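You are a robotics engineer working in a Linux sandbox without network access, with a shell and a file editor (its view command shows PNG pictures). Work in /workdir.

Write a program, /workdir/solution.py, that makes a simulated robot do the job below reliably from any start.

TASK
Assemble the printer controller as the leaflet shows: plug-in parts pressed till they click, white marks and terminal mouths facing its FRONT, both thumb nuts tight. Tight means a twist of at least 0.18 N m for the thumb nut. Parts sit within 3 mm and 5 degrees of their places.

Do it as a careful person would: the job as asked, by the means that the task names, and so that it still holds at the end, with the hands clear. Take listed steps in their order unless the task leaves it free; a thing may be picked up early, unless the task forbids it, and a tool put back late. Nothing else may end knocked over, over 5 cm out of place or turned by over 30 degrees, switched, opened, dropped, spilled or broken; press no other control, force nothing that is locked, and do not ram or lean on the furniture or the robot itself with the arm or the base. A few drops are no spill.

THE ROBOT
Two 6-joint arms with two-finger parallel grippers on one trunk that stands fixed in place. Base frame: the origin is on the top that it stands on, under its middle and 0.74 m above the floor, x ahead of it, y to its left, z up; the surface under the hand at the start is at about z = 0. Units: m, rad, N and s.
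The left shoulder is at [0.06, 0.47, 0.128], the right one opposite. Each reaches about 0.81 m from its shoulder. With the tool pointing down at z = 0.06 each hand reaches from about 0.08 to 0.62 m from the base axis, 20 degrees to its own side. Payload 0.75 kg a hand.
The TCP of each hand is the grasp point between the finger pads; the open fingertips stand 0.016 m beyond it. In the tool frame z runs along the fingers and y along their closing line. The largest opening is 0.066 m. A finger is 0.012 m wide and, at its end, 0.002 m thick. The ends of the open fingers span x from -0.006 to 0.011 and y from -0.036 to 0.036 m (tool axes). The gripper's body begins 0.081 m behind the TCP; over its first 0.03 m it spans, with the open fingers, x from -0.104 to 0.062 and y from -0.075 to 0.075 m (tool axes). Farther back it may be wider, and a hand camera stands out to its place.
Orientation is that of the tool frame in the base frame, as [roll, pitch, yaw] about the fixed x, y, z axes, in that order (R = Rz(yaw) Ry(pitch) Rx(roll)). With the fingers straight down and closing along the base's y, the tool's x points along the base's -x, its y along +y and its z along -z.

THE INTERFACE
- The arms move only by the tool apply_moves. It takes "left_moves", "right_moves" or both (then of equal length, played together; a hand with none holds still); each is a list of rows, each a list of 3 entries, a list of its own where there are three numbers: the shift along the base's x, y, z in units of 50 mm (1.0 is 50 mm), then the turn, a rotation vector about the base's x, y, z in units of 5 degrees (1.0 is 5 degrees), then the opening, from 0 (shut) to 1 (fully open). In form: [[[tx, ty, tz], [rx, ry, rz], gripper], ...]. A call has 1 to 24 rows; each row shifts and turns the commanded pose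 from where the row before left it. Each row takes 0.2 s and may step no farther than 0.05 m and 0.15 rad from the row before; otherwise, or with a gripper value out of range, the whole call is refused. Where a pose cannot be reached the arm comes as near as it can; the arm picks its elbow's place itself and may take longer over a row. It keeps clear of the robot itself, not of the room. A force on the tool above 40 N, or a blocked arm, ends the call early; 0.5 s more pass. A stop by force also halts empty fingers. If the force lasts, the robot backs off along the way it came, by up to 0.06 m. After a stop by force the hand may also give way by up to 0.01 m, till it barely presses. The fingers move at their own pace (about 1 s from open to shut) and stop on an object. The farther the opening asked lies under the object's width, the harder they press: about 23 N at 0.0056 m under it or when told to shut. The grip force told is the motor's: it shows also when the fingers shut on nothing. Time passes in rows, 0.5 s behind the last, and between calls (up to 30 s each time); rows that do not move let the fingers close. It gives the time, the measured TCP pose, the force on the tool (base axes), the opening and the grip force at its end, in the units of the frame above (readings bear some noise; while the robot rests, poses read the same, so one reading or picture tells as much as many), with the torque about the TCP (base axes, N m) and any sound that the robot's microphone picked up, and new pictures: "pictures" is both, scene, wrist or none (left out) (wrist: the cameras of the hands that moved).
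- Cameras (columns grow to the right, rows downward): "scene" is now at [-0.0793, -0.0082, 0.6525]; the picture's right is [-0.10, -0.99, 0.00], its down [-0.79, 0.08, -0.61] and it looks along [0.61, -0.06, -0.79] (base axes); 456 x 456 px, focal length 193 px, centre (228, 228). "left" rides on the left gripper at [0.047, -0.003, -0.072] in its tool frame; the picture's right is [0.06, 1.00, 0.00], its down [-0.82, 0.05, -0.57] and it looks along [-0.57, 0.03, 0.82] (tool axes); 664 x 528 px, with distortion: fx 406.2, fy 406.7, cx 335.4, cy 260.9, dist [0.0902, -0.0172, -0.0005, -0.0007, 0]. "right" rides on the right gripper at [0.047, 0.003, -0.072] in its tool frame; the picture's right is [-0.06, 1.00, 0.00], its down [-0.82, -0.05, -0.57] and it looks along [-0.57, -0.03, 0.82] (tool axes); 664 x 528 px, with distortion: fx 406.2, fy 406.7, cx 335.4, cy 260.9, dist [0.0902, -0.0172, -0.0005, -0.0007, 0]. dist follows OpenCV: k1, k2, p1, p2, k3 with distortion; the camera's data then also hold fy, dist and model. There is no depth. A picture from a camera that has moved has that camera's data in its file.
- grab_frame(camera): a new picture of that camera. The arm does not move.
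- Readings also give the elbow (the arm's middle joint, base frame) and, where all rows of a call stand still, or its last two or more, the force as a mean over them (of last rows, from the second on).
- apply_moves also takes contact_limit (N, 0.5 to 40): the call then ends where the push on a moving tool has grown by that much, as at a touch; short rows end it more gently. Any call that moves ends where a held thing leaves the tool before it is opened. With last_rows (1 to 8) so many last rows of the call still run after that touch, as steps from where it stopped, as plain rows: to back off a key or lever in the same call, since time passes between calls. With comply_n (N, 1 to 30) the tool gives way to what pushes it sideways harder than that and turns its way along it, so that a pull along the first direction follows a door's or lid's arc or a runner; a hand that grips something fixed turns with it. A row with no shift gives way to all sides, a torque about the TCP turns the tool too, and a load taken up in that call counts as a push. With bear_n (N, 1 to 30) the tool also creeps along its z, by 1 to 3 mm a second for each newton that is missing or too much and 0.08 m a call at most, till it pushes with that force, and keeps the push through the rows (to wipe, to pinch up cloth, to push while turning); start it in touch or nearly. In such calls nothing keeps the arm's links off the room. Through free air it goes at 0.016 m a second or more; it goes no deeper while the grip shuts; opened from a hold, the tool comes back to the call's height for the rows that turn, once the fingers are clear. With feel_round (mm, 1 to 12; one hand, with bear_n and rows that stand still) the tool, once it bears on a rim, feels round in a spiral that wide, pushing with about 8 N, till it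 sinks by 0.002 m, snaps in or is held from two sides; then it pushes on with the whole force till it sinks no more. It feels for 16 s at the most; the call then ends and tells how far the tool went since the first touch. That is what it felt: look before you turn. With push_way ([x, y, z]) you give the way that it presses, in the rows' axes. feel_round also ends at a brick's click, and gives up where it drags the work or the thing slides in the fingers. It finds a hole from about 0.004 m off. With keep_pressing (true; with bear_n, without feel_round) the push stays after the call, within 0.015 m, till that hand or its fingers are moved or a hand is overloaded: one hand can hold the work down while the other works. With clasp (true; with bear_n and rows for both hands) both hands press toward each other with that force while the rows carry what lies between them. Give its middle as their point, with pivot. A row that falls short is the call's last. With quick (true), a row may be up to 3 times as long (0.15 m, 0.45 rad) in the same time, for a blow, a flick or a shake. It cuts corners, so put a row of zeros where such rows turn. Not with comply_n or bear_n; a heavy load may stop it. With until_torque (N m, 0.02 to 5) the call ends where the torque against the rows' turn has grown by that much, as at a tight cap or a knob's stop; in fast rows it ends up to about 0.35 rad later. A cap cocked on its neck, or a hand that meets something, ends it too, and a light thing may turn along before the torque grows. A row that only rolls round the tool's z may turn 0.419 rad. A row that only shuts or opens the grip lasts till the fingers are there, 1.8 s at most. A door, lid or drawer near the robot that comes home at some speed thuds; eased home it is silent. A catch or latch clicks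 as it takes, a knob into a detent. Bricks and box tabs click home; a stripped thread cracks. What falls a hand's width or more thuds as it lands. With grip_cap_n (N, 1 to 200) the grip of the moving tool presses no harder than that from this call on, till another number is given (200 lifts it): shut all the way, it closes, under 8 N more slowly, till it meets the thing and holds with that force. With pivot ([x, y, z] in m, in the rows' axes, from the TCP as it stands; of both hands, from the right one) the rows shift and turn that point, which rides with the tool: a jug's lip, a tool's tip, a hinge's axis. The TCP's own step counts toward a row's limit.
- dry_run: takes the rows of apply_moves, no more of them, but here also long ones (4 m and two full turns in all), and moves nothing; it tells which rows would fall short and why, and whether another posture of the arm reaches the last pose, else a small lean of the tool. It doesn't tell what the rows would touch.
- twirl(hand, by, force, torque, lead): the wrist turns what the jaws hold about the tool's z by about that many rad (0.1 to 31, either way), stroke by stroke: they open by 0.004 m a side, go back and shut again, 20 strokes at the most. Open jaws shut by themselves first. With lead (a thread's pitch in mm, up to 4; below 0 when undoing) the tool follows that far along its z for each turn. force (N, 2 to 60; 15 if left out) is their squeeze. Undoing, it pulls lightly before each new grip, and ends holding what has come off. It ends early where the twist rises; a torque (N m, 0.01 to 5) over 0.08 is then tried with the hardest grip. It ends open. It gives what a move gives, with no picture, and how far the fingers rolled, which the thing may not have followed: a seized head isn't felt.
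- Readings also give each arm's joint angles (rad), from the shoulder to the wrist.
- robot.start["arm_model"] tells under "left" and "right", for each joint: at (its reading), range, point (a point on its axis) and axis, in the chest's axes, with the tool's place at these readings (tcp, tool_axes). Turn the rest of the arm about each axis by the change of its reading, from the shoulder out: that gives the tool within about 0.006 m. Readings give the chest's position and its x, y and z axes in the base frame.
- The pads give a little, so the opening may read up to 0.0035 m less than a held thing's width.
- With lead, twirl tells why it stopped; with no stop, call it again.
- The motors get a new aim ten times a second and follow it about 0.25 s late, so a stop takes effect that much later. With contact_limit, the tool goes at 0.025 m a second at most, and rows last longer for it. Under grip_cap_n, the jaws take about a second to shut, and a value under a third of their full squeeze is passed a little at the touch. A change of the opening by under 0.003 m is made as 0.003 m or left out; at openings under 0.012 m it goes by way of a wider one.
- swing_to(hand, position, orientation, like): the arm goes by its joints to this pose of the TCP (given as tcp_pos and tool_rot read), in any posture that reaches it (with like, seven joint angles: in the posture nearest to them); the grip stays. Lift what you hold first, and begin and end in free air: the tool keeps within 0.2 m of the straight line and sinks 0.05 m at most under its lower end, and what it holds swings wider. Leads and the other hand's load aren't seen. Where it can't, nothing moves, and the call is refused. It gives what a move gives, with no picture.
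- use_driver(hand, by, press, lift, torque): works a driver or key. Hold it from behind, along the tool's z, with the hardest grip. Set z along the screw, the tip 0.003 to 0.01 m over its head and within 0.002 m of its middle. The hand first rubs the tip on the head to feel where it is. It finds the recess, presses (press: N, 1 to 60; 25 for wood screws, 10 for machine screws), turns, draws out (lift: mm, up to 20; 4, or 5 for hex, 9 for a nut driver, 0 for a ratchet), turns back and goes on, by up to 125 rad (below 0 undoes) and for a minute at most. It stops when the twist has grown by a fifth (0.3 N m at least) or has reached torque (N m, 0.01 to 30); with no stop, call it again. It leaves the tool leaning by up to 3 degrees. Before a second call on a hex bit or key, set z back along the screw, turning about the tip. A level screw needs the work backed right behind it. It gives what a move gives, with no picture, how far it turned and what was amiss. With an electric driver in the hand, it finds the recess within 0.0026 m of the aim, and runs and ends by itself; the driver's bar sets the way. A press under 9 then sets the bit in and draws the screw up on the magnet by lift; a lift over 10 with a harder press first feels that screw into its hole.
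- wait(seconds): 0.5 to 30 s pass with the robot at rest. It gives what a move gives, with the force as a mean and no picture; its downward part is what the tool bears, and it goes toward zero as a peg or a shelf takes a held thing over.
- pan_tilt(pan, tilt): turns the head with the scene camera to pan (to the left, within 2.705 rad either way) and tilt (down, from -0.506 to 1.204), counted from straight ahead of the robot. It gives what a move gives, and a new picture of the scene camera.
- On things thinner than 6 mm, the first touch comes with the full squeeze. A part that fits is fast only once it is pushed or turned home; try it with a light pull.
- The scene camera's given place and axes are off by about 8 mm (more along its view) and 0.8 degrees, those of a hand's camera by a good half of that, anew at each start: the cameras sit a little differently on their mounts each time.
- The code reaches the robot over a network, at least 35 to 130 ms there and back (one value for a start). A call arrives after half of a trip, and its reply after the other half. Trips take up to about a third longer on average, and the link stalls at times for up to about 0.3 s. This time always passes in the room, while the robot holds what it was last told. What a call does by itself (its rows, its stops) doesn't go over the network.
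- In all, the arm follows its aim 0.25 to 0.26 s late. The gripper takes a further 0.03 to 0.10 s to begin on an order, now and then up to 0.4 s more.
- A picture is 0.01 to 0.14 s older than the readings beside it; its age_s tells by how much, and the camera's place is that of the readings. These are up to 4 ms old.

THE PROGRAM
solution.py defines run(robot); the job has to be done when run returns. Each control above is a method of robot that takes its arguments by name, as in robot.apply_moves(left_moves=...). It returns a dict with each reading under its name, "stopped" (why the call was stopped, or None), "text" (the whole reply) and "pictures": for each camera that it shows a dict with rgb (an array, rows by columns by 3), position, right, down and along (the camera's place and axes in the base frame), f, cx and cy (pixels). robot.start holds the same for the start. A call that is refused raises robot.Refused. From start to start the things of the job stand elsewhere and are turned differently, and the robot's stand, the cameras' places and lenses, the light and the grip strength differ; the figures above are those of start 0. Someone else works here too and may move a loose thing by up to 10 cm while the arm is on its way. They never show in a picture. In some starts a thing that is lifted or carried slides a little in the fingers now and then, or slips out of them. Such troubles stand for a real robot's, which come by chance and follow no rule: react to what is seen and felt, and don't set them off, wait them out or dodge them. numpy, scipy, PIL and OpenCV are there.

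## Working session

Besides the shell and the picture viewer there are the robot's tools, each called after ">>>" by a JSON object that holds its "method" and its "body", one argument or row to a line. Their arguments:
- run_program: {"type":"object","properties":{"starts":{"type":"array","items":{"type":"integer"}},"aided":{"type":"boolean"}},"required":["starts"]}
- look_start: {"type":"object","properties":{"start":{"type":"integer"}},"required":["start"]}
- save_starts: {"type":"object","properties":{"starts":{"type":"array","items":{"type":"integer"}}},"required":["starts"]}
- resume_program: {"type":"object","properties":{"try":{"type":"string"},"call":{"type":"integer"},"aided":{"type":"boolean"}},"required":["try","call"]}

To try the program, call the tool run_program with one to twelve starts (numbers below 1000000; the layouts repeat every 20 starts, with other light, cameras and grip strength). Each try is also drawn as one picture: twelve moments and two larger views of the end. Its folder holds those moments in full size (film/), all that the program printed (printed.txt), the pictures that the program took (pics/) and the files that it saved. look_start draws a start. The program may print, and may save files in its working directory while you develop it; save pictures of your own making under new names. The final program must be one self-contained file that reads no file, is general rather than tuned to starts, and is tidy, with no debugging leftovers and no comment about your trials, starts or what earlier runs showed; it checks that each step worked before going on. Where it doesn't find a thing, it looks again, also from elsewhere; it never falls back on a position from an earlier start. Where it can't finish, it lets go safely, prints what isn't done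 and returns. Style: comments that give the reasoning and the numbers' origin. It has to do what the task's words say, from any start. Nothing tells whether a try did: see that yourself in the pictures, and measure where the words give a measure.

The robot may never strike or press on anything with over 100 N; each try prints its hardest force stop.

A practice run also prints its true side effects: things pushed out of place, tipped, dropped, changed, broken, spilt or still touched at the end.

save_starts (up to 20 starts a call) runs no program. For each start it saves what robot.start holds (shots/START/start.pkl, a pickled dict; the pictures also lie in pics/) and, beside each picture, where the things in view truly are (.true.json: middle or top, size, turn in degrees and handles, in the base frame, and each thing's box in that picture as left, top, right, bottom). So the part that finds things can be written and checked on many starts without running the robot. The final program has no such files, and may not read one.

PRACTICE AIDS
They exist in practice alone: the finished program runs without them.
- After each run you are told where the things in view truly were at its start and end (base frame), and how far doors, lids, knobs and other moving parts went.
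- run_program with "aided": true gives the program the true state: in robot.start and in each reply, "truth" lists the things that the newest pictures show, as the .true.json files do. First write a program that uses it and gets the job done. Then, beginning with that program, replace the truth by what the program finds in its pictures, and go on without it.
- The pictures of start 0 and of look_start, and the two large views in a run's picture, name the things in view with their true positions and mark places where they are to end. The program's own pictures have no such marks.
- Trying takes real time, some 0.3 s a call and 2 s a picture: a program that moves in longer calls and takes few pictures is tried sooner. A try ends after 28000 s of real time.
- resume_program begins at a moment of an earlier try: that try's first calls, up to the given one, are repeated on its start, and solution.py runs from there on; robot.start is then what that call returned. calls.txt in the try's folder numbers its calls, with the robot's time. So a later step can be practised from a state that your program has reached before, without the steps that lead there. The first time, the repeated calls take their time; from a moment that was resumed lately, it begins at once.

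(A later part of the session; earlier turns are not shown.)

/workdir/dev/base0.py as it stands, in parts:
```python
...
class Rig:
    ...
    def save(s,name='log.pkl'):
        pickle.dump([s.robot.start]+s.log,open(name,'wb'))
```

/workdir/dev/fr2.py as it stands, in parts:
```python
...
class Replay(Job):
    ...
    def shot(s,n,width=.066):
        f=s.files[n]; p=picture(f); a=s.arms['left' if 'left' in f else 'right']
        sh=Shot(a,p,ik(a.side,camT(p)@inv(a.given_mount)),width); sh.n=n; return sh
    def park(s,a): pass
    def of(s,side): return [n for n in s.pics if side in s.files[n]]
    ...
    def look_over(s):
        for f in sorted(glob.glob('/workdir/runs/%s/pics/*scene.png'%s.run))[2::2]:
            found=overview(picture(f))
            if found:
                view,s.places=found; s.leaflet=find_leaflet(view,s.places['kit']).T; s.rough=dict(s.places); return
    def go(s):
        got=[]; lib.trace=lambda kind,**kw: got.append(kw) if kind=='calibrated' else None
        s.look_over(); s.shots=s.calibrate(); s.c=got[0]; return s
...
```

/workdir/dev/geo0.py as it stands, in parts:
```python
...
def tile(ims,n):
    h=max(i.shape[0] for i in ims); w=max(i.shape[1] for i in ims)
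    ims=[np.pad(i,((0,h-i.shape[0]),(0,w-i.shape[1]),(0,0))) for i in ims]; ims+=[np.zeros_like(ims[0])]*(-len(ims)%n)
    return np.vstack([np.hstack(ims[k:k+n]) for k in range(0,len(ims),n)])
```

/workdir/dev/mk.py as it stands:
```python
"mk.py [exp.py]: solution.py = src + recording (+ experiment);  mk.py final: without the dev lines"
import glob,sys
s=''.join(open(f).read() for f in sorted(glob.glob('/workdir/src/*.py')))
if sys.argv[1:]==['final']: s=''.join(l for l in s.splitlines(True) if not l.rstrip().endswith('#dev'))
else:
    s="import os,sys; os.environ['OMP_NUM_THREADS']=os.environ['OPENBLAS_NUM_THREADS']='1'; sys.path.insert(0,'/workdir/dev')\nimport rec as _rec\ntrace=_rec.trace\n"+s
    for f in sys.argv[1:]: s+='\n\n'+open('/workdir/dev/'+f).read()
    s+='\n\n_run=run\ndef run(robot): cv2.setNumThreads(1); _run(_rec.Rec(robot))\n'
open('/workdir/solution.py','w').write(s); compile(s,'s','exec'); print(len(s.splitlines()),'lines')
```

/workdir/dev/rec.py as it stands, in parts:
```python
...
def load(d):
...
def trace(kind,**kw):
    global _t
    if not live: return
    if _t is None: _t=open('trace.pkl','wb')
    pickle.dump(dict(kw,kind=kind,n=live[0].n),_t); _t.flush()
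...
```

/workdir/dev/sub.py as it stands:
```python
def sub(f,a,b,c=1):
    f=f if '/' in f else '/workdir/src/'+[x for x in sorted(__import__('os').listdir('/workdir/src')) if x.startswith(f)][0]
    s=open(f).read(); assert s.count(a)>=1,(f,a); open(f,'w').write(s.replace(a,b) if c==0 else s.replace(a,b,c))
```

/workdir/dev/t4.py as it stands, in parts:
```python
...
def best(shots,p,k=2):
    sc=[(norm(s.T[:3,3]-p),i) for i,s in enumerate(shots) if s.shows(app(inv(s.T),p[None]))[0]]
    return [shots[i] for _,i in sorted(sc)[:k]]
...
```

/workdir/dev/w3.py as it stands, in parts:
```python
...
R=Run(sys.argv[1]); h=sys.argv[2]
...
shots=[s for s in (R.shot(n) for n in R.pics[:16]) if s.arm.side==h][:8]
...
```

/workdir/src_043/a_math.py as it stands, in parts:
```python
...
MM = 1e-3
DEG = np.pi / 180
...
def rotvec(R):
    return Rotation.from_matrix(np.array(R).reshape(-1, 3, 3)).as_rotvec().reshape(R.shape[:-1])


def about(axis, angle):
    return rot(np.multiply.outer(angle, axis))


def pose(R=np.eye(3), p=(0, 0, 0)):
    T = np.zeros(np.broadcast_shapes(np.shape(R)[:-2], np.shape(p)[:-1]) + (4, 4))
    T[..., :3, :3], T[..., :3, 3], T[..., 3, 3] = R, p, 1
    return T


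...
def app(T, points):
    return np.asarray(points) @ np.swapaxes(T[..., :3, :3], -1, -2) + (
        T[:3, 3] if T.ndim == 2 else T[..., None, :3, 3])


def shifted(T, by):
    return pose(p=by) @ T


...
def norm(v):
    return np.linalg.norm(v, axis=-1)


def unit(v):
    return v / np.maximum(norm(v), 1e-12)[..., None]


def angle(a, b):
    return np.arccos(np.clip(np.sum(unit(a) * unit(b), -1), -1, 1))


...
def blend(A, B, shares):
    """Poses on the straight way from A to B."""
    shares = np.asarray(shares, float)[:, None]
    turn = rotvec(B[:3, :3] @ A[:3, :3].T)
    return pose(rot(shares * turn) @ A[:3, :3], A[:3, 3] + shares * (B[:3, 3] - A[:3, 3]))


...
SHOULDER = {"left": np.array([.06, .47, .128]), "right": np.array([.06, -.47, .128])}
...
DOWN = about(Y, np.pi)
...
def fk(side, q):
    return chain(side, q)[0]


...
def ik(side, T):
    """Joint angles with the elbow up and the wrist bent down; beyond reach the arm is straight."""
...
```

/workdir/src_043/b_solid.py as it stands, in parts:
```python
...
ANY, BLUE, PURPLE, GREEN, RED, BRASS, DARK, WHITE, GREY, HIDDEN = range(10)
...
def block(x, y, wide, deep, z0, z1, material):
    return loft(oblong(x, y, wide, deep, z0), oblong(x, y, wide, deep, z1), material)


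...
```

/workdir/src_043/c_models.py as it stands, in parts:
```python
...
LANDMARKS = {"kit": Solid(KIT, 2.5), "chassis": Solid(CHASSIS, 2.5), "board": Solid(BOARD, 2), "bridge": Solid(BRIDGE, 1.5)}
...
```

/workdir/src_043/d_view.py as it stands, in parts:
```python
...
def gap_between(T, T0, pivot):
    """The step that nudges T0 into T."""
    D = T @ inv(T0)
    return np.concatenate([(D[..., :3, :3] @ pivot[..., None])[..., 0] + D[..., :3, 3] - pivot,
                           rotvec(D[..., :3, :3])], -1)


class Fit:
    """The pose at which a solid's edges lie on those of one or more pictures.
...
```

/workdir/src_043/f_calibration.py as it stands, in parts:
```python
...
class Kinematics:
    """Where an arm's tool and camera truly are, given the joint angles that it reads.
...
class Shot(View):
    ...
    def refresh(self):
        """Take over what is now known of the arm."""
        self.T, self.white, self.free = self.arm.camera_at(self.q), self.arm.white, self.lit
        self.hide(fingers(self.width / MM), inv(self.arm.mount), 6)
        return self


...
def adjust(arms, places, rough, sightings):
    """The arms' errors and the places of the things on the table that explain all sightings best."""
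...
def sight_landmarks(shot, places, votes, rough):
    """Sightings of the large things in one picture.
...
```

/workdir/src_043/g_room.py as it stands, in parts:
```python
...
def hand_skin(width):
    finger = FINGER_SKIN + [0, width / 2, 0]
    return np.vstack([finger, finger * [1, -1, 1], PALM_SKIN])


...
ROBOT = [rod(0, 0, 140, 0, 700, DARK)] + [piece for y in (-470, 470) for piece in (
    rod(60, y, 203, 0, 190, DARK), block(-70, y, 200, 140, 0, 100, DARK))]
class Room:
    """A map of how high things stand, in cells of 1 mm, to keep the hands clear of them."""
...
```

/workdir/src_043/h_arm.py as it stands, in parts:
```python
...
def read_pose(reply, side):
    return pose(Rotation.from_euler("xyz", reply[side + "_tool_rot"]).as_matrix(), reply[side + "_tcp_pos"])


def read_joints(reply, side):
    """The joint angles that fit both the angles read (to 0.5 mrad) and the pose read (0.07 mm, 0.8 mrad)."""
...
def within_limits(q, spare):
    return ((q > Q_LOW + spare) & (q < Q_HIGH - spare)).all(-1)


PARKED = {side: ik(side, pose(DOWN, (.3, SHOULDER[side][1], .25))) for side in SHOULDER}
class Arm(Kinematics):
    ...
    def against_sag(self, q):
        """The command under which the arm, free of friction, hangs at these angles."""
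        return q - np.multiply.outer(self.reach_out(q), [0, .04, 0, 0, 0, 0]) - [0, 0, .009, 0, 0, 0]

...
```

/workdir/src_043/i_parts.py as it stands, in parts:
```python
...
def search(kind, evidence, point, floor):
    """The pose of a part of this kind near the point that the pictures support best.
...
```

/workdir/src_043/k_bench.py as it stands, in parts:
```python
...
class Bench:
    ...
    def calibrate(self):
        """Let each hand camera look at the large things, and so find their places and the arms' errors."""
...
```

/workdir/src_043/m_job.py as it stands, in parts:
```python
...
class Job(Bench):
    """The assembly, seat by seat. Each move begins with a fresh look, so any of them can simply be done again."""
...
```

View /workdir/pics/a.png

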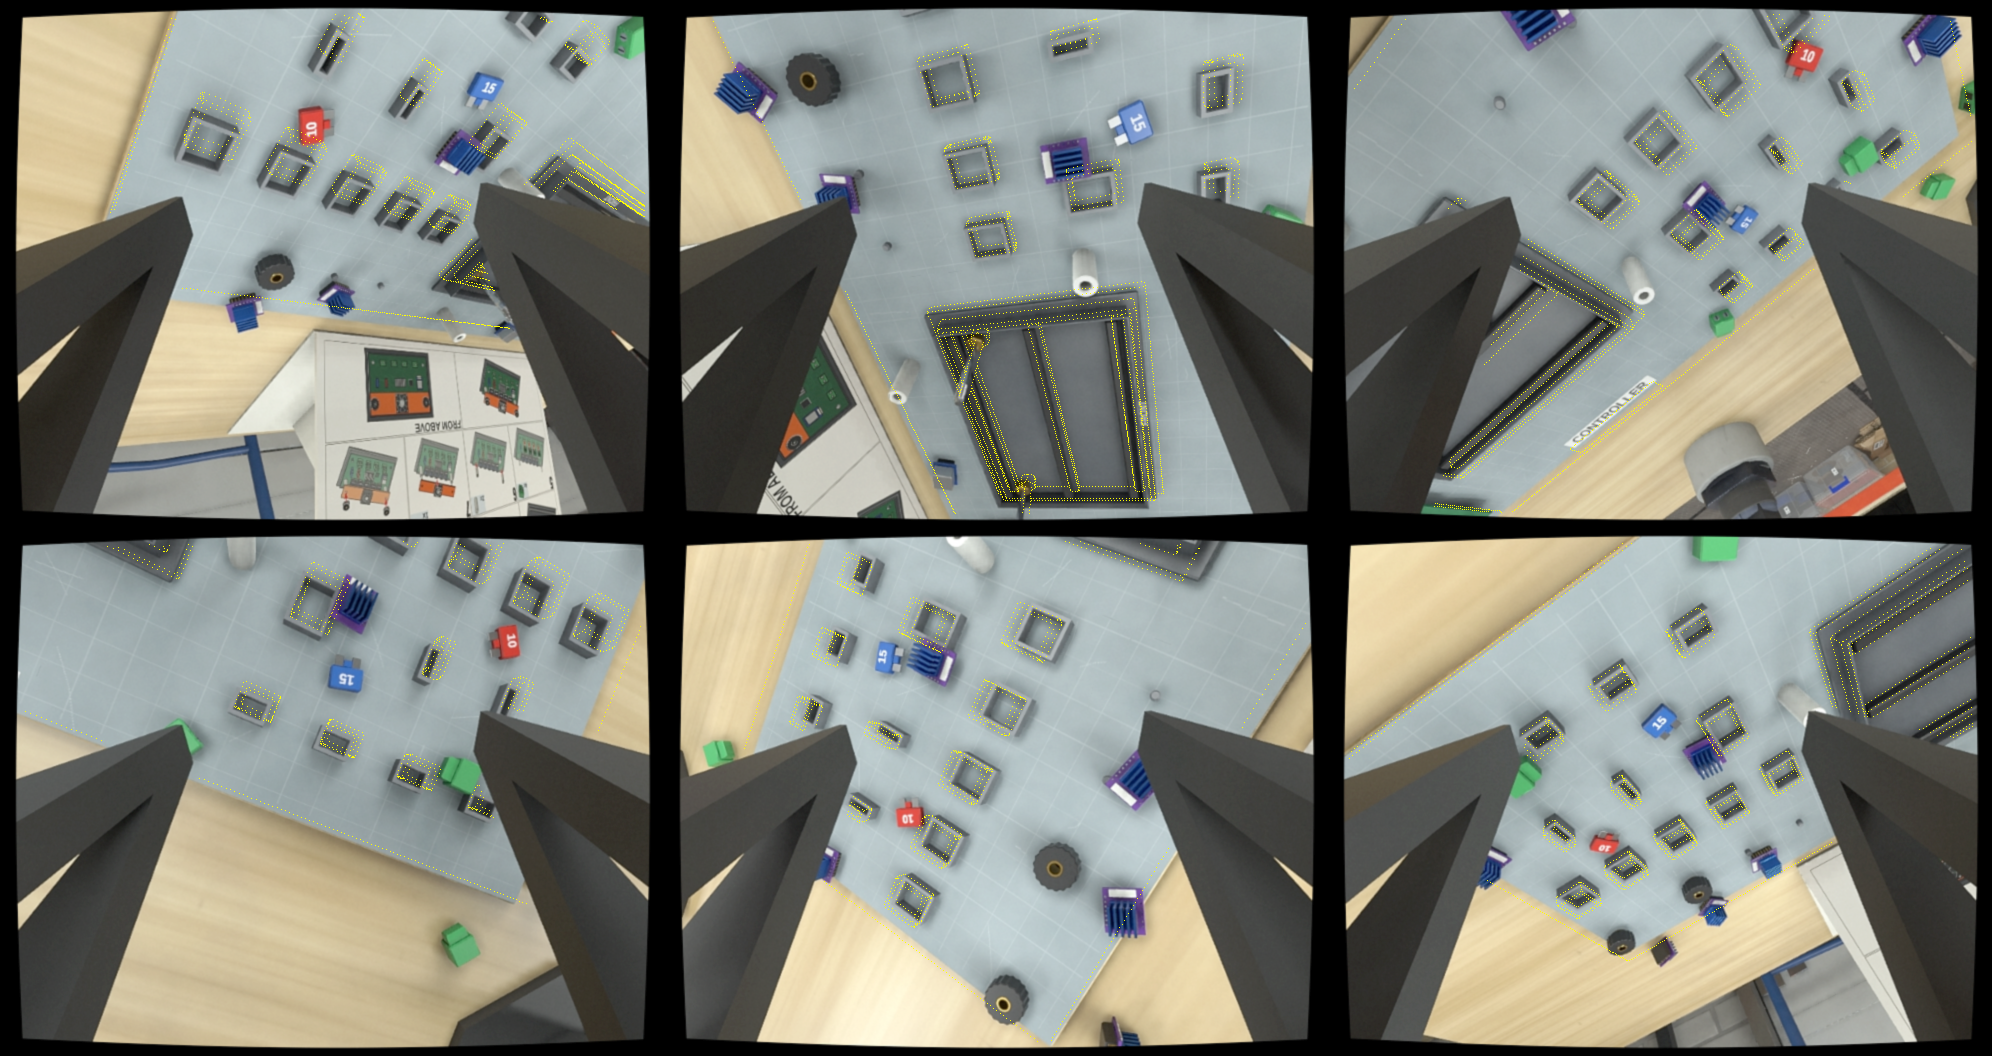

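```bash
cd /workdir/dev; cat > y2.py <<'E'
from fr2 import *
import lib
old=lib.sight_landmarks
def sl(shot,places,votes,rough):
    t=time.time(); r=old(shot,places,votes,rough)
    if shot.arm.side=='right': print(shot.n,rough,[(s.name,(gap_between(shot.T@s.M,places[s.name],app(shot.T,[0,-.05,.25]))/[MM,MM,MM,DEG,DEG,DEG]).round(0).astype(int).tolist()) for s in r],round(time.time()-t,1))
    return r
lib.sight_landmarks=sl
b=Replay('043_start319').go()
print('rough again')
votes=dict.fromkeys(b.places,1000)
for s in b.shots[8:]: sl(s,b.places,votes,True)
E
python y2.py
```

```text
41 True [('chassis', [3, 2, -1, 0, -1, -1])] 0.7
43 True [('chassis', [21, 18, -4, 5, -2, 0])] 0.8
46 True [('kit', [3, -3, -3, -1, -3, 3]), ('board', [-4, 2, -21, 0, 2, 2])] 0.7
48 True [('chassis', [7, 11, -10, 3, -1, -1])] 0.8
51 False [] 0.0
57 False [('chassis', [-2, 0, 2, 0, 0, -1])] 0.0
59 False [] 0.1
62 False [('chassis', [6, 6, -11, 0, -1, -1])] 0.1
41 False [] 0.1
43 False [] 0.1
46 False [('kit', [0, 4, -4, 1, -1, 1]), ('chassis', [0, 0, -1, 1, 0, 1]), ('board', [-1, 4, -8, 1, 1, 0])] 0.1
48 False [('chassis', [-1, 3, -7, 1, 0, 0])] 0.1
51 False [] 0.0
57 False [('chassis', [0, 0, 2, -1, 0, -1])] 0.0
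59 False [] 0.1
62 False [('chassis', [4, 5, -10, 0, -1, -1])] 0.1
41 False [('chassis', [-6, 0, 0, 0, -1, -2])] 0.1
43 False [] 0.1
46 False [('kit', [0, -1, -3, 0, -1, 0]), ('chassis', [-1, 0, 0, 1, 0, 0]), ('board', [-2, 3, -6, 1, 1, 0])] 0.1
48 False [('chassis', [-3, 2, -5, 1, 0, 0]), ('board', [-1, 1, 3, 0, 0, 0])] 0.1
51 False [] 0.0
57 False [('chassis', [-2, 0, 3, -1, 0, -1])] 0.0
59 False [('bridge', [-2, 1, -5, 1, 0, 0])] 0.1
62 False [('chassis', [4, 5, -9, 0, -1, -2])] 0.1
41 False [('chassis', [-4, 1, -2, 1, -1, -1])] 0.1
43 False [] 0.1
46 False [('kit', [0, -1, -2, 0, -1, 0]), ('chassis', [-1, 0, 0, 1, 1, 0]), ('board', [-1, 3, -6, 1, 1, 0]), ('bridge', [-1, 1, -5, 1, 0, 0])] 0.1
48 False [('chassis', [-2, 1, -4, 1, -1, 0]), ('board', [0, 0, 1, 0, 0, 0])] 0.1
51 False [] 0.0
57 False [('chassis', [-1, -1, 3, -1, 0, 0])] 0.1
59 False [('bridge', [1, 2, -5, 1, 0, 0])] 0.1
62 False [('chassis', [2, 3, -6, 0, -1, -1])] 0.1
rough again
41 True [('kit', [10, -2, 2, 0, -1, -1]), ('chassis', [11, -1, 3, 0, -1, -1])] 0.7
43 True [('chassis', [4, 6, -2, 1, 1, 0])] 0.8
46 True [('kit', [-1, 0, -8, 1, 0, 0]), ('chassis', [-1, 0, 1, 1, 0, 0]), ('board', [-1, 3, -5, 1, 0, 0]), ('bridge', [0, 5, -8, 1, 0, 0])] 0.8
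48 True [('kit', [5, 4, -4, 1, -1, 0]), ('chassis', [7, 3, 0, 1, -2, -1]), ('board', [5, 4, -4, 1, -1, 0])] 0.8
51 True [('kit', [-4, 3, -5, 1, 1, 0])] 0.6
57 True [('kit', [6, 2, -2, 1, -1, -1]), ('chassis', [6, 3, -3, 1, -1, -1])] 0.7
59 True [('kit', [-5, -4, -3, 0, 1, -1]), ('chassis', [0, 3, -6, 0, 0, 0]), ('bridge', [1, 2, -5, 1, 0, 0])] 0.7
62 True [('kit', [-1, 3, -2, 1, 1, 0]), ('chassis', [8, 7, -12, 1, -1, 0])] 0.8
```

```bash
cd /workdir/dev; cat sub.py; grep -n "dev$" ../src/k_bench.py | head; cat > e.py <<'E'
from sub import sub
sub('f_calibration','''def brass_at_studs(''','''def explained(shot, places):
    """The share of the large things' edges that this picture has within 2 pixels of where they should be."""
    fits = [Fit(LANDMARKS[name], [shot], T, (2,), (.001, .003)) for name, T in places.items()]
    return sum(fit.count * fit.agreed for fit in fits) / max(sum(fit.count for fit in fits), 1)


def brass_at_studs(''')
sub('k_bench','''        # Now that the arms are known, every match starts close to the truth.
        for _ in range(3):
            sightings = known + [s for shot in shots for s in sight_landmarks(shot.refresh(), self.places, votes, False)]
            adjust(arms, self.places, rough, sightings)
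''','''        # Each round starts closer to the truth. A picture that is still off is searched afresh.
        for rounds in range(7):
            shares = [explained(shot.refresh(), self.places) for shot in shots]
            trace("round", shares=shares)  #dev
            off = [shot for shot, share in zip(shots, shares) if share < .6 * self.strict]
            if rounds > 1 and not off:
                break
            sightings = known + [s for shot in shots for s in sight_landmarks(shot, self.places, votes, shot in off)]
            adjust(arms, self.places, rough, sightings)
''')
E
python e.py; cat > y3.py <<'E'
from fr2 import *
import lib
for d in sys.argv[1:]:
    t=time.time(); b=Replay(d); got=[]; lib.trace=lambda kind,**kw: got.append((kind,kw))
    try: b.look_over(); t1=time.time(); b.calibrate(); msg=''
    except Trouble as e: msg=str(e)
    c=[k for n,k in got if n=='calibrated'][0]; R=[k['shares'] for n,k in got if n=='round']
    print(d,msg,c['nq'],[float(round(norm(c['arms'][h][1]/Kinematics.SPREAD),1)) for h in('left','right')],len(c['misses']),np.median(c['misses']).round(1),'t',round(t1-t),round(time.time()-t1),'min by round',np.min(R,1).round(2))
    print('   last',(np.array(R[-1])*100).astype(int))
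    test=[b.shot(n) for n in b.of('right')[8:30]]; print('   test',np.array([explained(s,b.places)*100 for s in test]).astype(int),flush=True)
    pickle.dump(({h:(a.errors,a.white) for h,a in b.arms.items()},b.places,b.rough,b.leaflet),open('/tmp/c%s.pkl'%d,'wb'))
E
(python y3.py 043_start319 043_start301 043_start302 > /tmp/a.txt 2>&1 &) ; python y3.py 043_start312 043_start304 043_start305; sleep 8; cat /tmp/a.txt
```

```text
def sub(f,a,b,c=1):
    f=f if '/' in f else '/workdir/src/'+[x for x in sorted(__import__('os').listdir('/workdir/src')) if x.startswith(f)][0]
    s=open(f).read(); assert s.count(a)>=1,(f,a); open(f,'w').write(s.replace(a,b) if c==0 else s.replace(a,b,c))
103:        misses = norm(adjust(arms, self.places, rough, sightings))  #dev
105:        trace("calibrated", arms={a.side: (a.given_mount, a.errors, a.white) for a in arms}, places=dict(self.places), leaflet=self.leaflet, misses=misses, votes=votes, names=[(s.arm.side, s.name) for s in sightings], nq=[len({id(s.q) for s in sightings if s.arm is arm}) for arm in arms])  #dev
130:        trace("stock", parts=[(p.kind.name, p.T, p.worth, p.agreed, p.lead) for p in found], shots=len(shots))  #dev
237:            trace("found", name=name, T=fit.T, T0=self.places[name], agreed=fit.agreed, count=fit.count)  #dev
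043_start312  [8, 8] [2.6, 4.0] 46 1.7 t 6 37 min by round [0.52 0.56 0.55 0.54 0.55 0.56 0.46]
   last [78 70 69 84 73 77 79 66 77 67 65 45 74 73 73 64]
   test [75 66 77 69 59 75 72 62 66 61 70 78 72 79 44 56 71 64 57 75 75 50]
043_start304  [8, 8] [2.3, 3.7] 43 1.8 t 5 40 min by round [0.59 0.59 0.59 0.59 0.59 0.59 0.59]
   last [81 83 69 71 72 80 79 82 67 58 68 64 60 59 72 67]
   test [71 79 85 74 57 75 69 63 98  0 42 60 61 59 65 79 78 47 40 72 68 73]
043_start305  [8, 8] [2.7, 2.2] 44 1.7 t 5 33 min by round [0.56 0.57 0.53 0.57 0.56 0.53 0.57]
   last [80 78 77 73 81 81 78 81 74 72 56 60 70 75 68 73]
   test [71 72 80 75 75 75 65 77 76 57 85 61 55 72 75 78 60 87 57 44 59  0]
043_start319  [8, 8] [4.7, 2.8] 51 1.7 t 6 34 min by round [0.1  0.64 0.63]
   last [80 78 73 80 74 73 78 81 74 71 85 73 63 75 65 69]
   test [64 74 80 86 82 79 69 68 73 57 76 63 79 71 58 55 64 69 47 61  0  0]
043_start301  [8, 8] [2.7, 3.0] 43 2.0 t 5 48 min by round [0.35 0.54 0.55 0.38 0.57 0.57 0.5 ]
   last [79 72 76 74 78 78 76 79 63 56 71 66 50 69 65 57]
   test [57 64 56 79 51 64 53  3 68 66 68 71 73 60 75 43 56 67 81 56 31  0]
043_start302  [8, 8] [4.2, 1.8] 48 2.1 t 5 28 min by round [0.61 0.6  0.59 0.59 0.6  0.6 ]
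   last [78 74 78 75 78 71 69 74 71 68 80 72 60 70 68 71]
   test [69 78 73 73 74 72 78 31 67 61 61 86 79 65 62 72 64 58 57 70 60 63]
```

```bash
cd /workdir/dev; cat > e.py <<'E'
from sub import sub
sub('k_bench','''if share < .6 * self.strict]''','''if share < .4 * self.strict]       # it is about 0.7 if true, 0.1 if false''')
sub('k_bench','''            # Errors of their usual sizes come to about 4 in all. A false solution needs far larger ones, or fits few pictures.
            if norm(arm.errors / arm.SPREAD) * self.strict > 6.5 or len({id(s.q) for s in sightings if s.arm is arm}) < 5:
''','''            if sum(shot.arm is arm for shot in off) > 1:
''')
E
python e.py; ls ../runs/043_start312/pics | grep png | sort -n | tail -5
cat > x10.py <<'E'
def run(robot):
    r=robot.start; print(r['text'][:900]); q=read_joints(r,'right'); print(q.round(3)); T=read_pose(r,'right'); print(T.round(3))
    g=r['right_grip_width']/.066
    for name,d in dict(up=Z,down=-Z,x=X,mx=-X,y=Y,my=-Y,back=-T[:3,2],out=unit((T[:3,3]-SHOULDER['right'])*[1,1,0])).items():
        print(name,robot.dry_run(right_moves=[[(d*.16).tolist(),[0,0,0],g]]*5)['text'][:420])
    print(robot.apply_moves(right_moves=[[[0,0,.16],[0,0,0],g]]*4)['text'][:500])
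    print(robot.apply_moves(right_moves=[[(-.16*T[:3,2]).tolist(),[0,0,0],g]]*4)['text'][:500])
E
python mk.py x10.py
```

```text
781_right.png
783_right.png
786_right.png
788_right.png
791_right.png
2731 lines
```

>>> {"method": "resume_program", "body": {
  "try": "043_start312",
  "call": 737,
  "aided": true
}}

```text
start 312: the program ran to its end; ended at 1465 s after 10 calls; force stops 0; side effects: none; picture: runs/045_start312/film.png
truly, at the start (base frame, m): controller chassis middle [0.295, 0.0, 0.042], turned -90.0 degrees; main board middle [0.228, 0.25, 0.031], turned -90.0 degrees; bridge pillar middle [0.428, -0.168, 0.026], turned -72.0 degrees; bridge pillar middle [0.321, -0.136, 0.026], turned 137.0 degrees; fan bridge middle [0.375, 0.25, 0.027], turned -90.0 degrees; motor driver middle [0.423, -0.118, 0.02], turned -157.0 degrees; motor driver middle [0.396, -0.044, 0.02], turned -98.0 degrees; motor driver middle [0.433, -0.33, 0.02], turned -19.0 degrees; motor driver middle [0.239, -0.147, 0.02], turned 163.0 degrees; motor driver middle [0.416, -0.385, 0.011], turned -19.0 degrees; network module middle [0.412, -0.006, 0.018], turned 99.0 degrees; flat fuse middle [0.338, -0.368, 0.012], turned -105.0 degrees; terminal block middle [0.069, -0.124, 0.007], turned 9.0 degrees; terminal block middle [0.151, -0.384, 0.007], turned 131.0 degrees; terminal block middle [-0.013, -0.291, 0.007], turned -116.0 degrees; terminal block middle [0.149, -0.324, 0.016], turned 5.0 degrees
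truly, at the end (base frame, m): controller chassis middle [0.296, 0.003, 0.042], turned -90.0 degrees; main board middle [0.295, 0.002, 0.035], turned -90.0 degrees; bridge pillar middle [0.429, -0.167, 0.026], turned -72.0 degrees; bridge pillar middle [0.322, -0.135, 0.026], turned 137.0 degrees; fan bridge middle [0.376, 0.251, 0.027], turned -90.0 degrees; motor driver middle [0.337, 0.029, 0.037], turned -91.0 degrees; motor driver middle [0.337, 0.056, 0.037], turned -90.0 degrees; motor driver middle [0.337, 0.002, 0.037], turned -90.0 degrees; motor driver middle [0.337, -0.051, 0.037], turned -91.0 degrees; motor driver middle [0.337, -0.025, 0.037], turned -90.0 degrees; network module middle [0.293, 0.068, 0.036], turned -90.0 degrees; terminal block middle [0.069, -0.124, 0.007], turned 9.0 degrees; terminal block middle [0.151, -0.384, 0.007], turned 131.0 degrees; terminal block middle [0.251, 0.056, 0.037], turned -90.0 degrees; terminal block middle [0.149, -0.323, 0.016], turned 5.0 degrees; thumb nut middle [0.391, -0.264, 0.017], turned -90.0 degrees
left_joint angles: [-0.002, -0.396, 0.0, 1.89, 0.0, 1.642, 0.0]
left_elbow: [-0.0009, 0.47, 0.428]
right_tcp_pos: [0.1625, -0.389, 0.0341]
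right_tool_rot: [-3.08, -0.586, -2.517]
right_wrist_force: [1.2, 1.3, 3.3]
right_ft_torque: [-0.1, 0.16, -0.02]
right_grip_width: 0.0247
right_grasp_force: 0.1
right_joint angles: [0.7, -0.035, 0.0, 2.48, -0.021, 1.288, 0.068]
right_elbow: [0.0969, -0.438, 0.43]
right joints allow a turn about the tool's z of: [0.0, 0.0]
chest position: [0.0001, -0.0002, 0.128]
chest axes: [[1.0, 0.0, 0.0], [0.0, 1.0, 0.0], [0.0, 0.0, 1.0]]
head pan, tilt: [0.0, 1.052]
[ 0.7   -0.036  2.479 -0.021  1.288  0.068]
[[-0.676 -0.611 -0.412  0.162]
 [-0.487  0.79  -0.373 -0.389]
 [ 0.553 -0.051 -0.832  0.034]
 [ 0.     0.     0.     1.   ]]
up right hand would fall short: row 1, 2, 3, 4, 5 (row 1: the arm would meet the robot's body; short by 0.008 m and 0.0 rad; no clear posture reaches the last pose from here; it does with the tool turned by [0.314, -0.419, 0.017] rad about the base axes)
down every row is in reach
x every row is in reach
mx right hand would fall short: row 1, 2, 3, 4, 5 (row 1: the arm would meet the robot's body; short by 0.008 m and 0.0 rad; no clear posture reaches the last pose from here)
y every row is in reach
my right hand would fall short: row 1, 2, 3, 4, 5 (row 1: the arm would meet the robot's body; short by 0.008 m and 0.0 rad; no clear posture reaches the last pose from here)
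back every row is in reach
out every row is in reach
clock: 1463.7
left_tcp_pos: [0.2998, 0.4701, 0.2512]
left_tool_rot: [3.142, 0.007, -3.14]
left_wrist_force: [0.4, 0.8, 0.6]
left_ft_torque: [0.0, 0.04, -0.02]
left_grip_width: 0.066
left_grasp_force: 0.1
left_joint angles: [-0.002, -0.396, 0.0, 1.89, 0.0, 1.642, 0.0]
left_elbow: [-0.0009, 0.47, 0.428]
right_tcp_pos: [0.1624, -0.3892, 0.034]
right_tool_rot: [-3.079, -0.588, -2.517]
right_wrist_force: [-0.2, 2.4, 4.1]
right_ft_torque: [-0.06, 0.13, -0.03]
right_grip_width: 0.0247
right_grasp_force
clock: 1465.0
left_tcp_pos: [0.2998, 0.4701, 0.2512]
left_tool_rot: [3.142, 0.007, -3.14]
left_wrist_force: [0.0, -0.2, 0.3]
left_ft_torque: [0.0, -0.03, -0.02]
left_grip_width: 0.066
left_grasp_force: 0.1
left_joint angles: [-0.002, -0.396, 0.0, 1.89, 0.0, 1.642, 0.0]
left_elbow: [-0.0009, 0.47, 0.428]
right_tcp_pos: [0.1712, -0.3813, 0.057]
right_tool_rot: [-3.079, -0.607, -2.517]
right_wrist_force: [0.4, 1.0, -6.1]
right_ft_torque: [0.11, -0.1, -0.06]
right_grip_width: 0.0247
right_grasp_forc
```

```bash
cd /workdir/dev; cat > x11.py <<'E'
import pickle,time,re
def run(robot):
    b=Job(robot); unknown=Room([(ROBOT,np.eye(4)),([block(350,0,500,900,0,80,DARK)],np.eye(4))])
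    for a in b.arms.values(): a.park(unknown)
    a=b.right; rng=np.random.default_rng(1); out=[]; t0=time.time(); q0=a.against_sag(PARKED['right'])
    while len(out)<330 and time.time()-t0<130:
        pole=len(out)%3==2
        c,phi=(np.zeros(3),rng.uniform(-100,0)*DEG) if pole else (SHOULDER['right']*[1,1,0],rng.uniform(10,125)*DEG)
        u=about(Z,phi)@X; z=rng.uniform(.015,.07) if rng.random()<.7 else rng.uniform(.07,.2)
        R=about(Z,phi+rng.uniform(-100,100)*DEG)@about(Y,rng.uniform(0,55)*DEG)@about(Z,rng.uniform(-np.pi,np.pi))@DOWN
        Ts=pose(R,c+np.linspace(.19 if pole else .215,.06 if pole else .085,19)[:,None]*u+z*Z); q=ik('right',Ts)
        if not within_limits(q[:13],0).all(): continue
        P=np.vstack([fk('right',q0+np.linspace(0,1,7)[:,None]*(q[0]-q0)),Ts[1:]]); g=float(rng.choice([.25,1]))
        rows=[[((B[:3,3]-A[:3,3])/.05).tolist(),(rotvec(B[:3,:3]@A[:3,:3].T)/(5*DEG)).tolist(),g] for A,B in zip(P,P[1:])]
        try: text=robot.dry_run(right_moves=rows)['text']
        except robot.Refused as e: text=str(e)
        out.append((pole,P,g,text))
    pickle.dump(out,open('/workdir/dev/keepout.pkl','wb')); print(len(out),time.time()-t0); print(out[0][3][:300])
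E
python mk.py x11.py
```

```text
2742 lines
```

>>> {"method": "run_program", "body": {
  "starts": [312],
  "aided": true
}}

```text
start 312: the program ran to its end; ended at 26 s after 334 calls; force stops 0; side effects: none; picture: runs/046_start312/film.png
truly, at the start (base frame, m): controller chassis middle [0.295, 0.0, 0.042], turned -90.0 degrees; main board middle [0.228, 0.25, 0.031], turned -90.0 degrees; bridge pillar middle [0.428, -0.168, 0.026], turned -72.0 degrees; bridge pillar middle [0.321, -0.136, 0.026], turned 137.0 degrees; fan bridge middle [0.375, 0.25, 0.027], turned -90.0 degrees; motor driver middle [0.423, -0.118, 0.02], turned -157.0 degrees; motor driver middle [0.396, -0.044, 0.02], turned -98.0 degrees; motor driver middle [0.433, -0.33, 0.02], turned -19.0 degrees; motor driver middle [0.239, -0.147, 0.02], turned 163.0 degrees; motor driver middle [0.416, -0.385, 0.011], turned -19.0 degrees; network module middle [0.412, -0.006, 0.018], turned 99.0 degrees; flat fuse middle [0.338, -0.368, 0.012], turned -105.0 degrees; terminal block middle [0.069, -0.124, 0.007], turned 9.0 degrees; terminal block middle [0.151, -0.384, 0.007], turned 131.0 degrees; terminal block middle [-0.013, -0.291, 0.007], turned -116.0 degrees; terminal block middle [0.149, -0.324, 0.016], turned 5.0 degrees
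truly, at the end (base frame, m): controller chassis middle [0.295, 0.0, 0.042], turned -90.0 degrees; main board middle [0.228, 0.25, 0.031], turned -90.0 degrees; bridge pillar middle [0.428, -0.168, 0.026], turned -72.0 degrees; bridge pillar middle [0.321, -0.136, 0.026], turned 137.0 degrees; fan bridge middle [0.375, 0.25, 0.027], turned -90.0 degrees; motor driver middle [0.423, -0.118, 0.02], turned -157.0 degrees; motor driver middle [0.396, -0.044, 0.02], turned -98.0 degrees; motor driver middle [0.433, -0.33, 0.02], turned -19.0 degrees; motor driver middle [0.239, -0.147, 0.02], turned 163.0 degrees; motor driver middle [0.416, -0.385, 0.011], turned -19.0 degrees; network module middle [0.412, -0.006, 0.018], turned 99.0 degrees; flat fuse middle [0.29, -0.324, 0.012], turned -23.0 degrees; flat fuse middle [0.338, -0.368, 0.012], turned -105.0 degrees; terminal block middle [0.069, -0.124, 0.007], turned 9.0 degrees; terminal block middle [0.151, -0.384, 0.007], turned 131.0 degrees; terminal block middle [-0.013, -0.291, 0.007], turned -116.0 degrees
330 41.41469597816467
right hand would fall short: row 17, 18, 19, 20, 21, 22, 23, 24 (row 17: the arm would meet the robot's body; short by 0.008 m and 0.0 rad; no clear posture reaches the last pose from here)
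```

```bash
cd /workdir/dev; cat > y4.py <<'E'
from lib import *
import re,collections
D=pickle.load(open('keepout.pkl','rb')); S=[]; why=collections.Counter()
for pole,P,g,text in D:
    m=re.search(r"\(row (\d+): ([^;]*); short by ([\d.]+) m",text)
    if not m: why[text[:40]]+=1; continue
    k=int(m[1]); why[(m[2],k>7)]+=1
    if k>7 and 'body' in m[2]:
        T=blend(P[k-1],P[k],[.5])[0]; S.append((pole,T,g))
if __name__=='__main__':
  print(why)
  for pole in (0,1):
    c=np.zeros(3) if pole else SHOULDER['right']*[1,1,0]; rows=[]
    for p,T,g in S:
        if p==pole:
            pts=app(T,hand_skin(.066*g))-c; r=norm(pts[:,:2])+(0 if pole else 9*(pts[:,2]>.19)); k=r.argmin()
            rows.append((T[2,3]/MM,norm((T[:3,3]-c)[:2])/MM,np.arctan2(*(T[:3,3]-c)[1::-1])/DEG,r[k]/MM,pts[k,2]/MM,g*100,angle(T[:3,2],-Z)/DEG))
    rows=np.array(rows); print(pole,len(rows),'skin r pct',np.percentile(rows[:,3],[0,10,50,90,100])); print(rows[np.argsort(rows[:,0])][::5 if not pole else 4].round().astype(int).tolist())
E
python y4.py
```

```text
Counter({("the arm would meet the robot's body", True): 269, 'every row is in reach': 61})
0 188 skin r pct [ 19.97  53.6   94.7  112.55 135.68]
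[[15, 117, 36, 95, 144, 25, 48], [16, 139, 39, 109, 22, 100, 42], [19, 161, 85, 61, 162, 100, 12], [20, 154, 47, 125, 119, 25, 38], [21, 154, 73, 106, 76, 100, 54], [23, 132, 70, 112, 20, 25, 45], [25, 132, 81, 97, 19, 100, 38], [26, 161, 108, 101, 103, 100, 15], [28, 117, 82, 95, 119, 25, 29], [29, 168, 38, 97, 93, 25, 12], [33, 132, 46, 60, 151, 100, 20], [35, 139, 112, 112, 129, 25, 47], [36, 139, 79, 121, 27, 25, 55], [37, 161, 42, 101, 118, 25, 18], [39, 146, 23, 110, 42, 100, 49], [40, 168, 35, 95, 113, 100, 17], [42, 132, 119, 26, 145, 25, 8], [42, 125, 62, 50, 123, 25, 45], [43, 175, 49, 91, 117, 25, 14], [46, 161, 124, 95, 118, 100, 9], [49, 168, 97, 96, 116, 100, 19], [52, 154, 53, 116, 148, 100, 32], [53, 154, 24, 135, 44, 25, 51], [54, 161, 69, 79, 117, 25, 3], [56, 132, 63, 24, 145, 25, 0], [57, 154, 43, 115, 63, 100, 47], [59, 125, 58, 70, 185, 25, 31], [60, 125, 115, 76, 139, 100, 21], [63, 161, 64, 85, 126, 100, 1], [67, 132, 66, 70, 137, 25, 3], [70, 125, 118, 102, 183, 25, 45], [81, 146, 29, 85, 159, 25, 14], [87, 125, 43, 88, 173, 25, 20], [89, 103, 69, 61, 189, 100, 38], [95, 139, 37, 107, 89, 100, 54], [110, 110, 11, 95, 157, 100, 51], [117, 89, 120, 62, 122, 100, 27], [131, 96, 34, 58, 165, 25, 37]]
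1 81 skin r pct [ 2.91  6.27 23.15 48.78 67.29]
[[16, 85, -10, 49, 30, 100, 51], [17, 85, -93, 49, 28, 100, 49], [25, 100, -87, 29, 93, 25, 5], [28, 107, -65, 40, 92, 100, 42], [31, 64, -1, 36, 78, 25, 26], [35, 92, -27, 21, 97, 100, 0], [38, 78, -84, 15, 118, 25, 20], [39, 92, -40, 25, 169, 100, 46], [41, 71, -13, 9, 137, 100, 31], [44, 64, -30, 15, 131, 100, 9], [48, 64, -74, 4, 192, 25, 25], [50, 92, -70, 24, 123, 100, 12], [52, 71, -13, 21, 141, 25, 23], [55, 100, -60, 25, 136, 100, 36], [60, 71, -17, 3, 138, 25, 21], [63, 71, -61, 23, 129, 25, 5], [65, 85, -56, 10, 161, 25, 17], [66, 78, -91, 13, 135, 100, 11], [76, 71, -18, 3, 153, 25, 13], [123, 71, -94, 23, 219, 25, 5], [196, 85, -67, 20, 331, 25, 2]]
```

```bash
cd /workdir/dev; cat > y5.py <<'E'
from y4 import *
c=SHOULDER['right']*[1,1,0]
free=[]
for pole,P,g,text in D:
    m=re.search(r"\(row (\d+)",text); k=int(m[1]) if m else 25
    if not pole: free.append(P[k-1])
ims=[]
for name,sk in (('tips shut',hand_skin(0)[hand_skin(0)[:,2]>-.03]),('tips open',hand_skin(.066)[hand_skin(0)[:,2]>-.03]),('palm',hand_skin(.066)[(hand_skin(0)[:,2]<-.03)&(hand_skin(0)[:,2]>-.14)])):
    pts=app(np.array(free),sk).reshape(-1,3)-c
    for z0,z1 in ((0,.03),(.03,.06),(.06,.09),(.09,.12),(.12,.15)):
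        im=np.full((310,310,3),255,np.uint8)
        for r in (100,125): cv2.circle(im,(110,200),r,(255,0,0),1)
        for p in pts[(pts[:,2]>z0)&(pts[:,2]<z1)]/MM: cv2.circle(im,(int(110+p[0]),int(200-p[1])),0,(0,0,0),-1)
        cv2.putText(im,'%s %d-%d'%(name,z0*1000,z1*1000),(3,300),0,.5,(0,0,255),1); ims.append(im)
save('a',tile(ims,5))
E
python y5.py
```

```text
(no output)
```

View /workdir/pics/a.png

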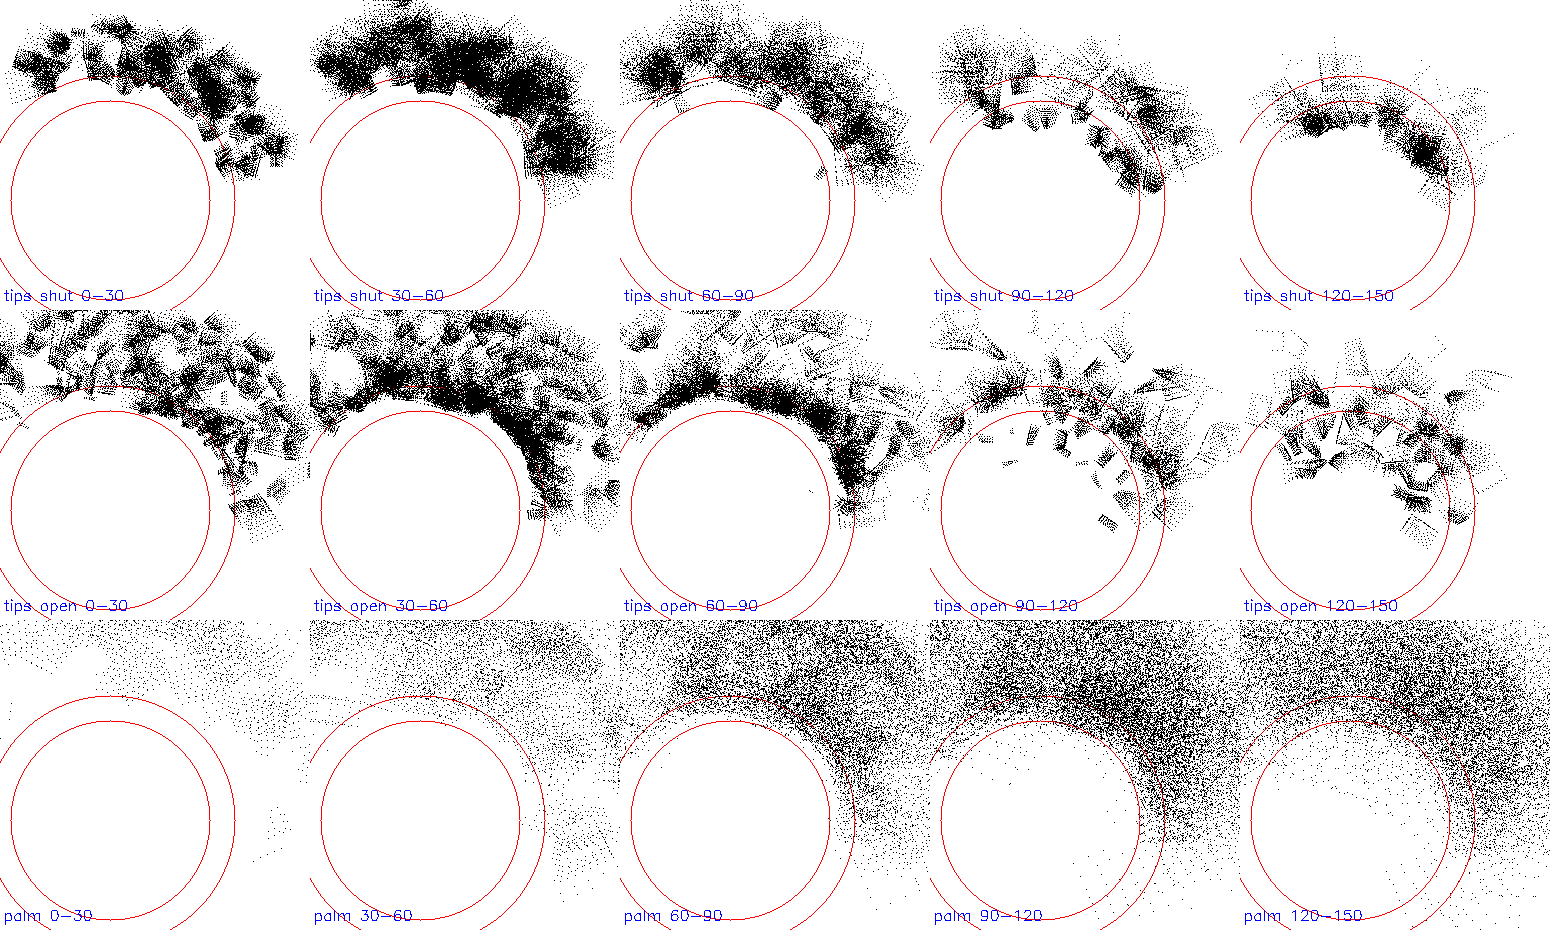

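```bash
cd /workdir/dev; cat > y6.py <<'E'
from y4 import *
c=SHOULDER['right']*[1,1,0]
B=np.array([T for p,T,g in S if not p and T[2,3]<.075]); B[:,:3,3]-=c
stuck=pose(Rotation.from_euler('xyz',[-3.08,-.586,-2.517]).as_matrix(),np.array([.1625,-.389,.0341])-c)
sk=hand_skin(.066); pts=app(np.vstack([B,stuck[None]]),sk); r=norm(pts[...,:2])+9*(pts[...,2]>.09); k=r.argmin(1)
print(np.percentile(r.min(1)/MM,[0,5,25,50,75,95,100]),r.min(1)[-1])
rows=np.c_[r.min(1),sk[k],pts[np.arange(len(k)),k,2]]/MM; print(rows[np.argsort(rows[:,0])][::4].round().astype(int).tolist())
def clear(T,v):
    R,H,Z0=v[:3]; out=[]
    for x,y,z,rad in v[3:].reshape(-1,4):
        p=app(T,np.array([[x,y,z],[x,-y,z]])*MM)/MM; out.append((np.hypot(np.maximum(norm(p[...,:2])-R,0),np.maximum(np.maximum(p[...,2]-H,Z0-p[...,2]),0))-rad).min(-1))
    return np.min(out,0)
rng=np.random.default_rng(0); best=None
for t in range(12):
    v0=np.array([80,70,20, 3,38,8,30, 0,50,-30,45, 0,50,-75,55, -80,0,-110,55.])+rng.normal(0,6,19)
    f=least_squares(lambda v:np.r_[clear(B,v),(v-v0)/20],v0,loss='soft_l1',f_scale=3)
    if best is None or f.cost<best.cost: best=f
print(best.x.round(),np.percentile(clear(B,best.x),[0,5,25,50,75,95,100]),clear(stuck[None],best.x))
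E
python y6.py
```

```text
[ 86.04  95.98 102.87 106.96 111.04 116.6  119.21] 0.11909942210230136
[[86, -117, -26, -88, 87], [95, 28, -63, -62, 88], [96, -117, 9, -88, 87], [97, 8, -34, 16, 19], [98, -13, -58, -30, 89], [99, -35, -75, -62, 85], [100, 8, -33, 16, 25], [100, 27, -61, -33, 85], [101, 8, 34, 16, 41], [103, 27, 61, -33, 85], [103, -2, 34, 16, 26], [104, -17, -56, -26, 90], [104, -12, -49, -12, 90], [104, -2, 34, 16, 47], [105, 27, -61, -33, 69], [105, 27, 61, -33, 88], [106, 16, -58, -30, 89], [106, 15, 54, -21, 86], [107, 11, 62, -40, 87], [107, 13, -49, -12, 88], [107, 14, 46, -16, 88], [107, -12, -45, -12, 90], [108, -18, -58, -30, 81], [109, 27, -61, -33, 42], [110, -9, 44, -3, 87], [110, 15, -54, -21, 88], [110, 27, 37, -33, 84], [110, 27, -61, -33, 61], [111, -2, 34, 16, 70], [111, 27, 53, -33, 90], [111, 15, -42, -21, 87], [112, -12, 49, -12, 88], [113, 8, 34, 16, 70], [114, -2, 33, 16, 58], [114, 27, -37, -33, 82], [115, 28, -62, -55, 86], [116, -2, -34, 16, 62], [117, -2, 34, 16, 64], [118, 8, 34, 16, 54]]
[ 129.  105.   14.   -1.   35.   16.    0.   12.   54.  -34.    0.  -15.   45.  -52.    0.  -71.    0. -127.   24.] [-0.05 -0.01 -0.   -0.   -0.   -0.    0.09] [-0.]
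```

```bash
cd /workdir/dev; cat > y6.py <<'E'
from y4 import *
c=SHOULDER['right']*[1,1,0]
B=np.array([T for p,T,g in S if not p and T[2,3]<.075]); B[:,:3,3]-=c
stuck=pose(Rotation.from_euler('xyz',[-3.08,-.586,-2.517]).as_matrix(),np.array([.1625,-.389,.0341])-c)
def clear(T,v):
    H,Z0=v[:2]; out=[]
    for x,y,z,rad in v[2:].reshape(-1,4):
        p=app(T,np.array([[x,y,z],[x,-y,z]])*MM)/MM; out.append((np.hypot(norm(p[...,:2]),np.maximum(np.maximum(p[...,2]-H,Z0-p[...,2]),0))-rad).min(-1))
    return np.min(out,0)
rng=np.random.default_rng(0)
for init in ([70,40, 3,25,-10,135, -70,0,-110,130.],[70,40, 3,25,0,130, 0,40,-40,135, -70,0,-110,130.]):
  best=None
  for t in range(12):
    v0=np.array(init)+rng.normal(0,6,len(init))
    f=least_squares(lambda v:np.r_[clear(B,v),(v-v0)/30],v0,loss='soft_l1',f_scale=3)
    if best is None or f.cost<best.cost: best=f
  print(best.x.round(),np.percentile(clear(B,best.x),[0,5,25,50,75,95,100]),clear(np.array([stuck,shifted(stuck,.008*Z)]),best.x))
E
python y6.py
```

```text
[  42.   68.    1.   38.  -13.  131.    8.    5. -373.  399.] [-16.52 -10.94  -3.86   0.12   4.01   9.94  13.28] [12.35 11.39]
[  30.   99.    4.   33.   10.  126.    1.   37.  -43.  147. -128.   -4. -120.  130.] [-13.99  -9.24  -3.25  -0.07   3.21   8.04  16.57] [15.89 13.93]
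```

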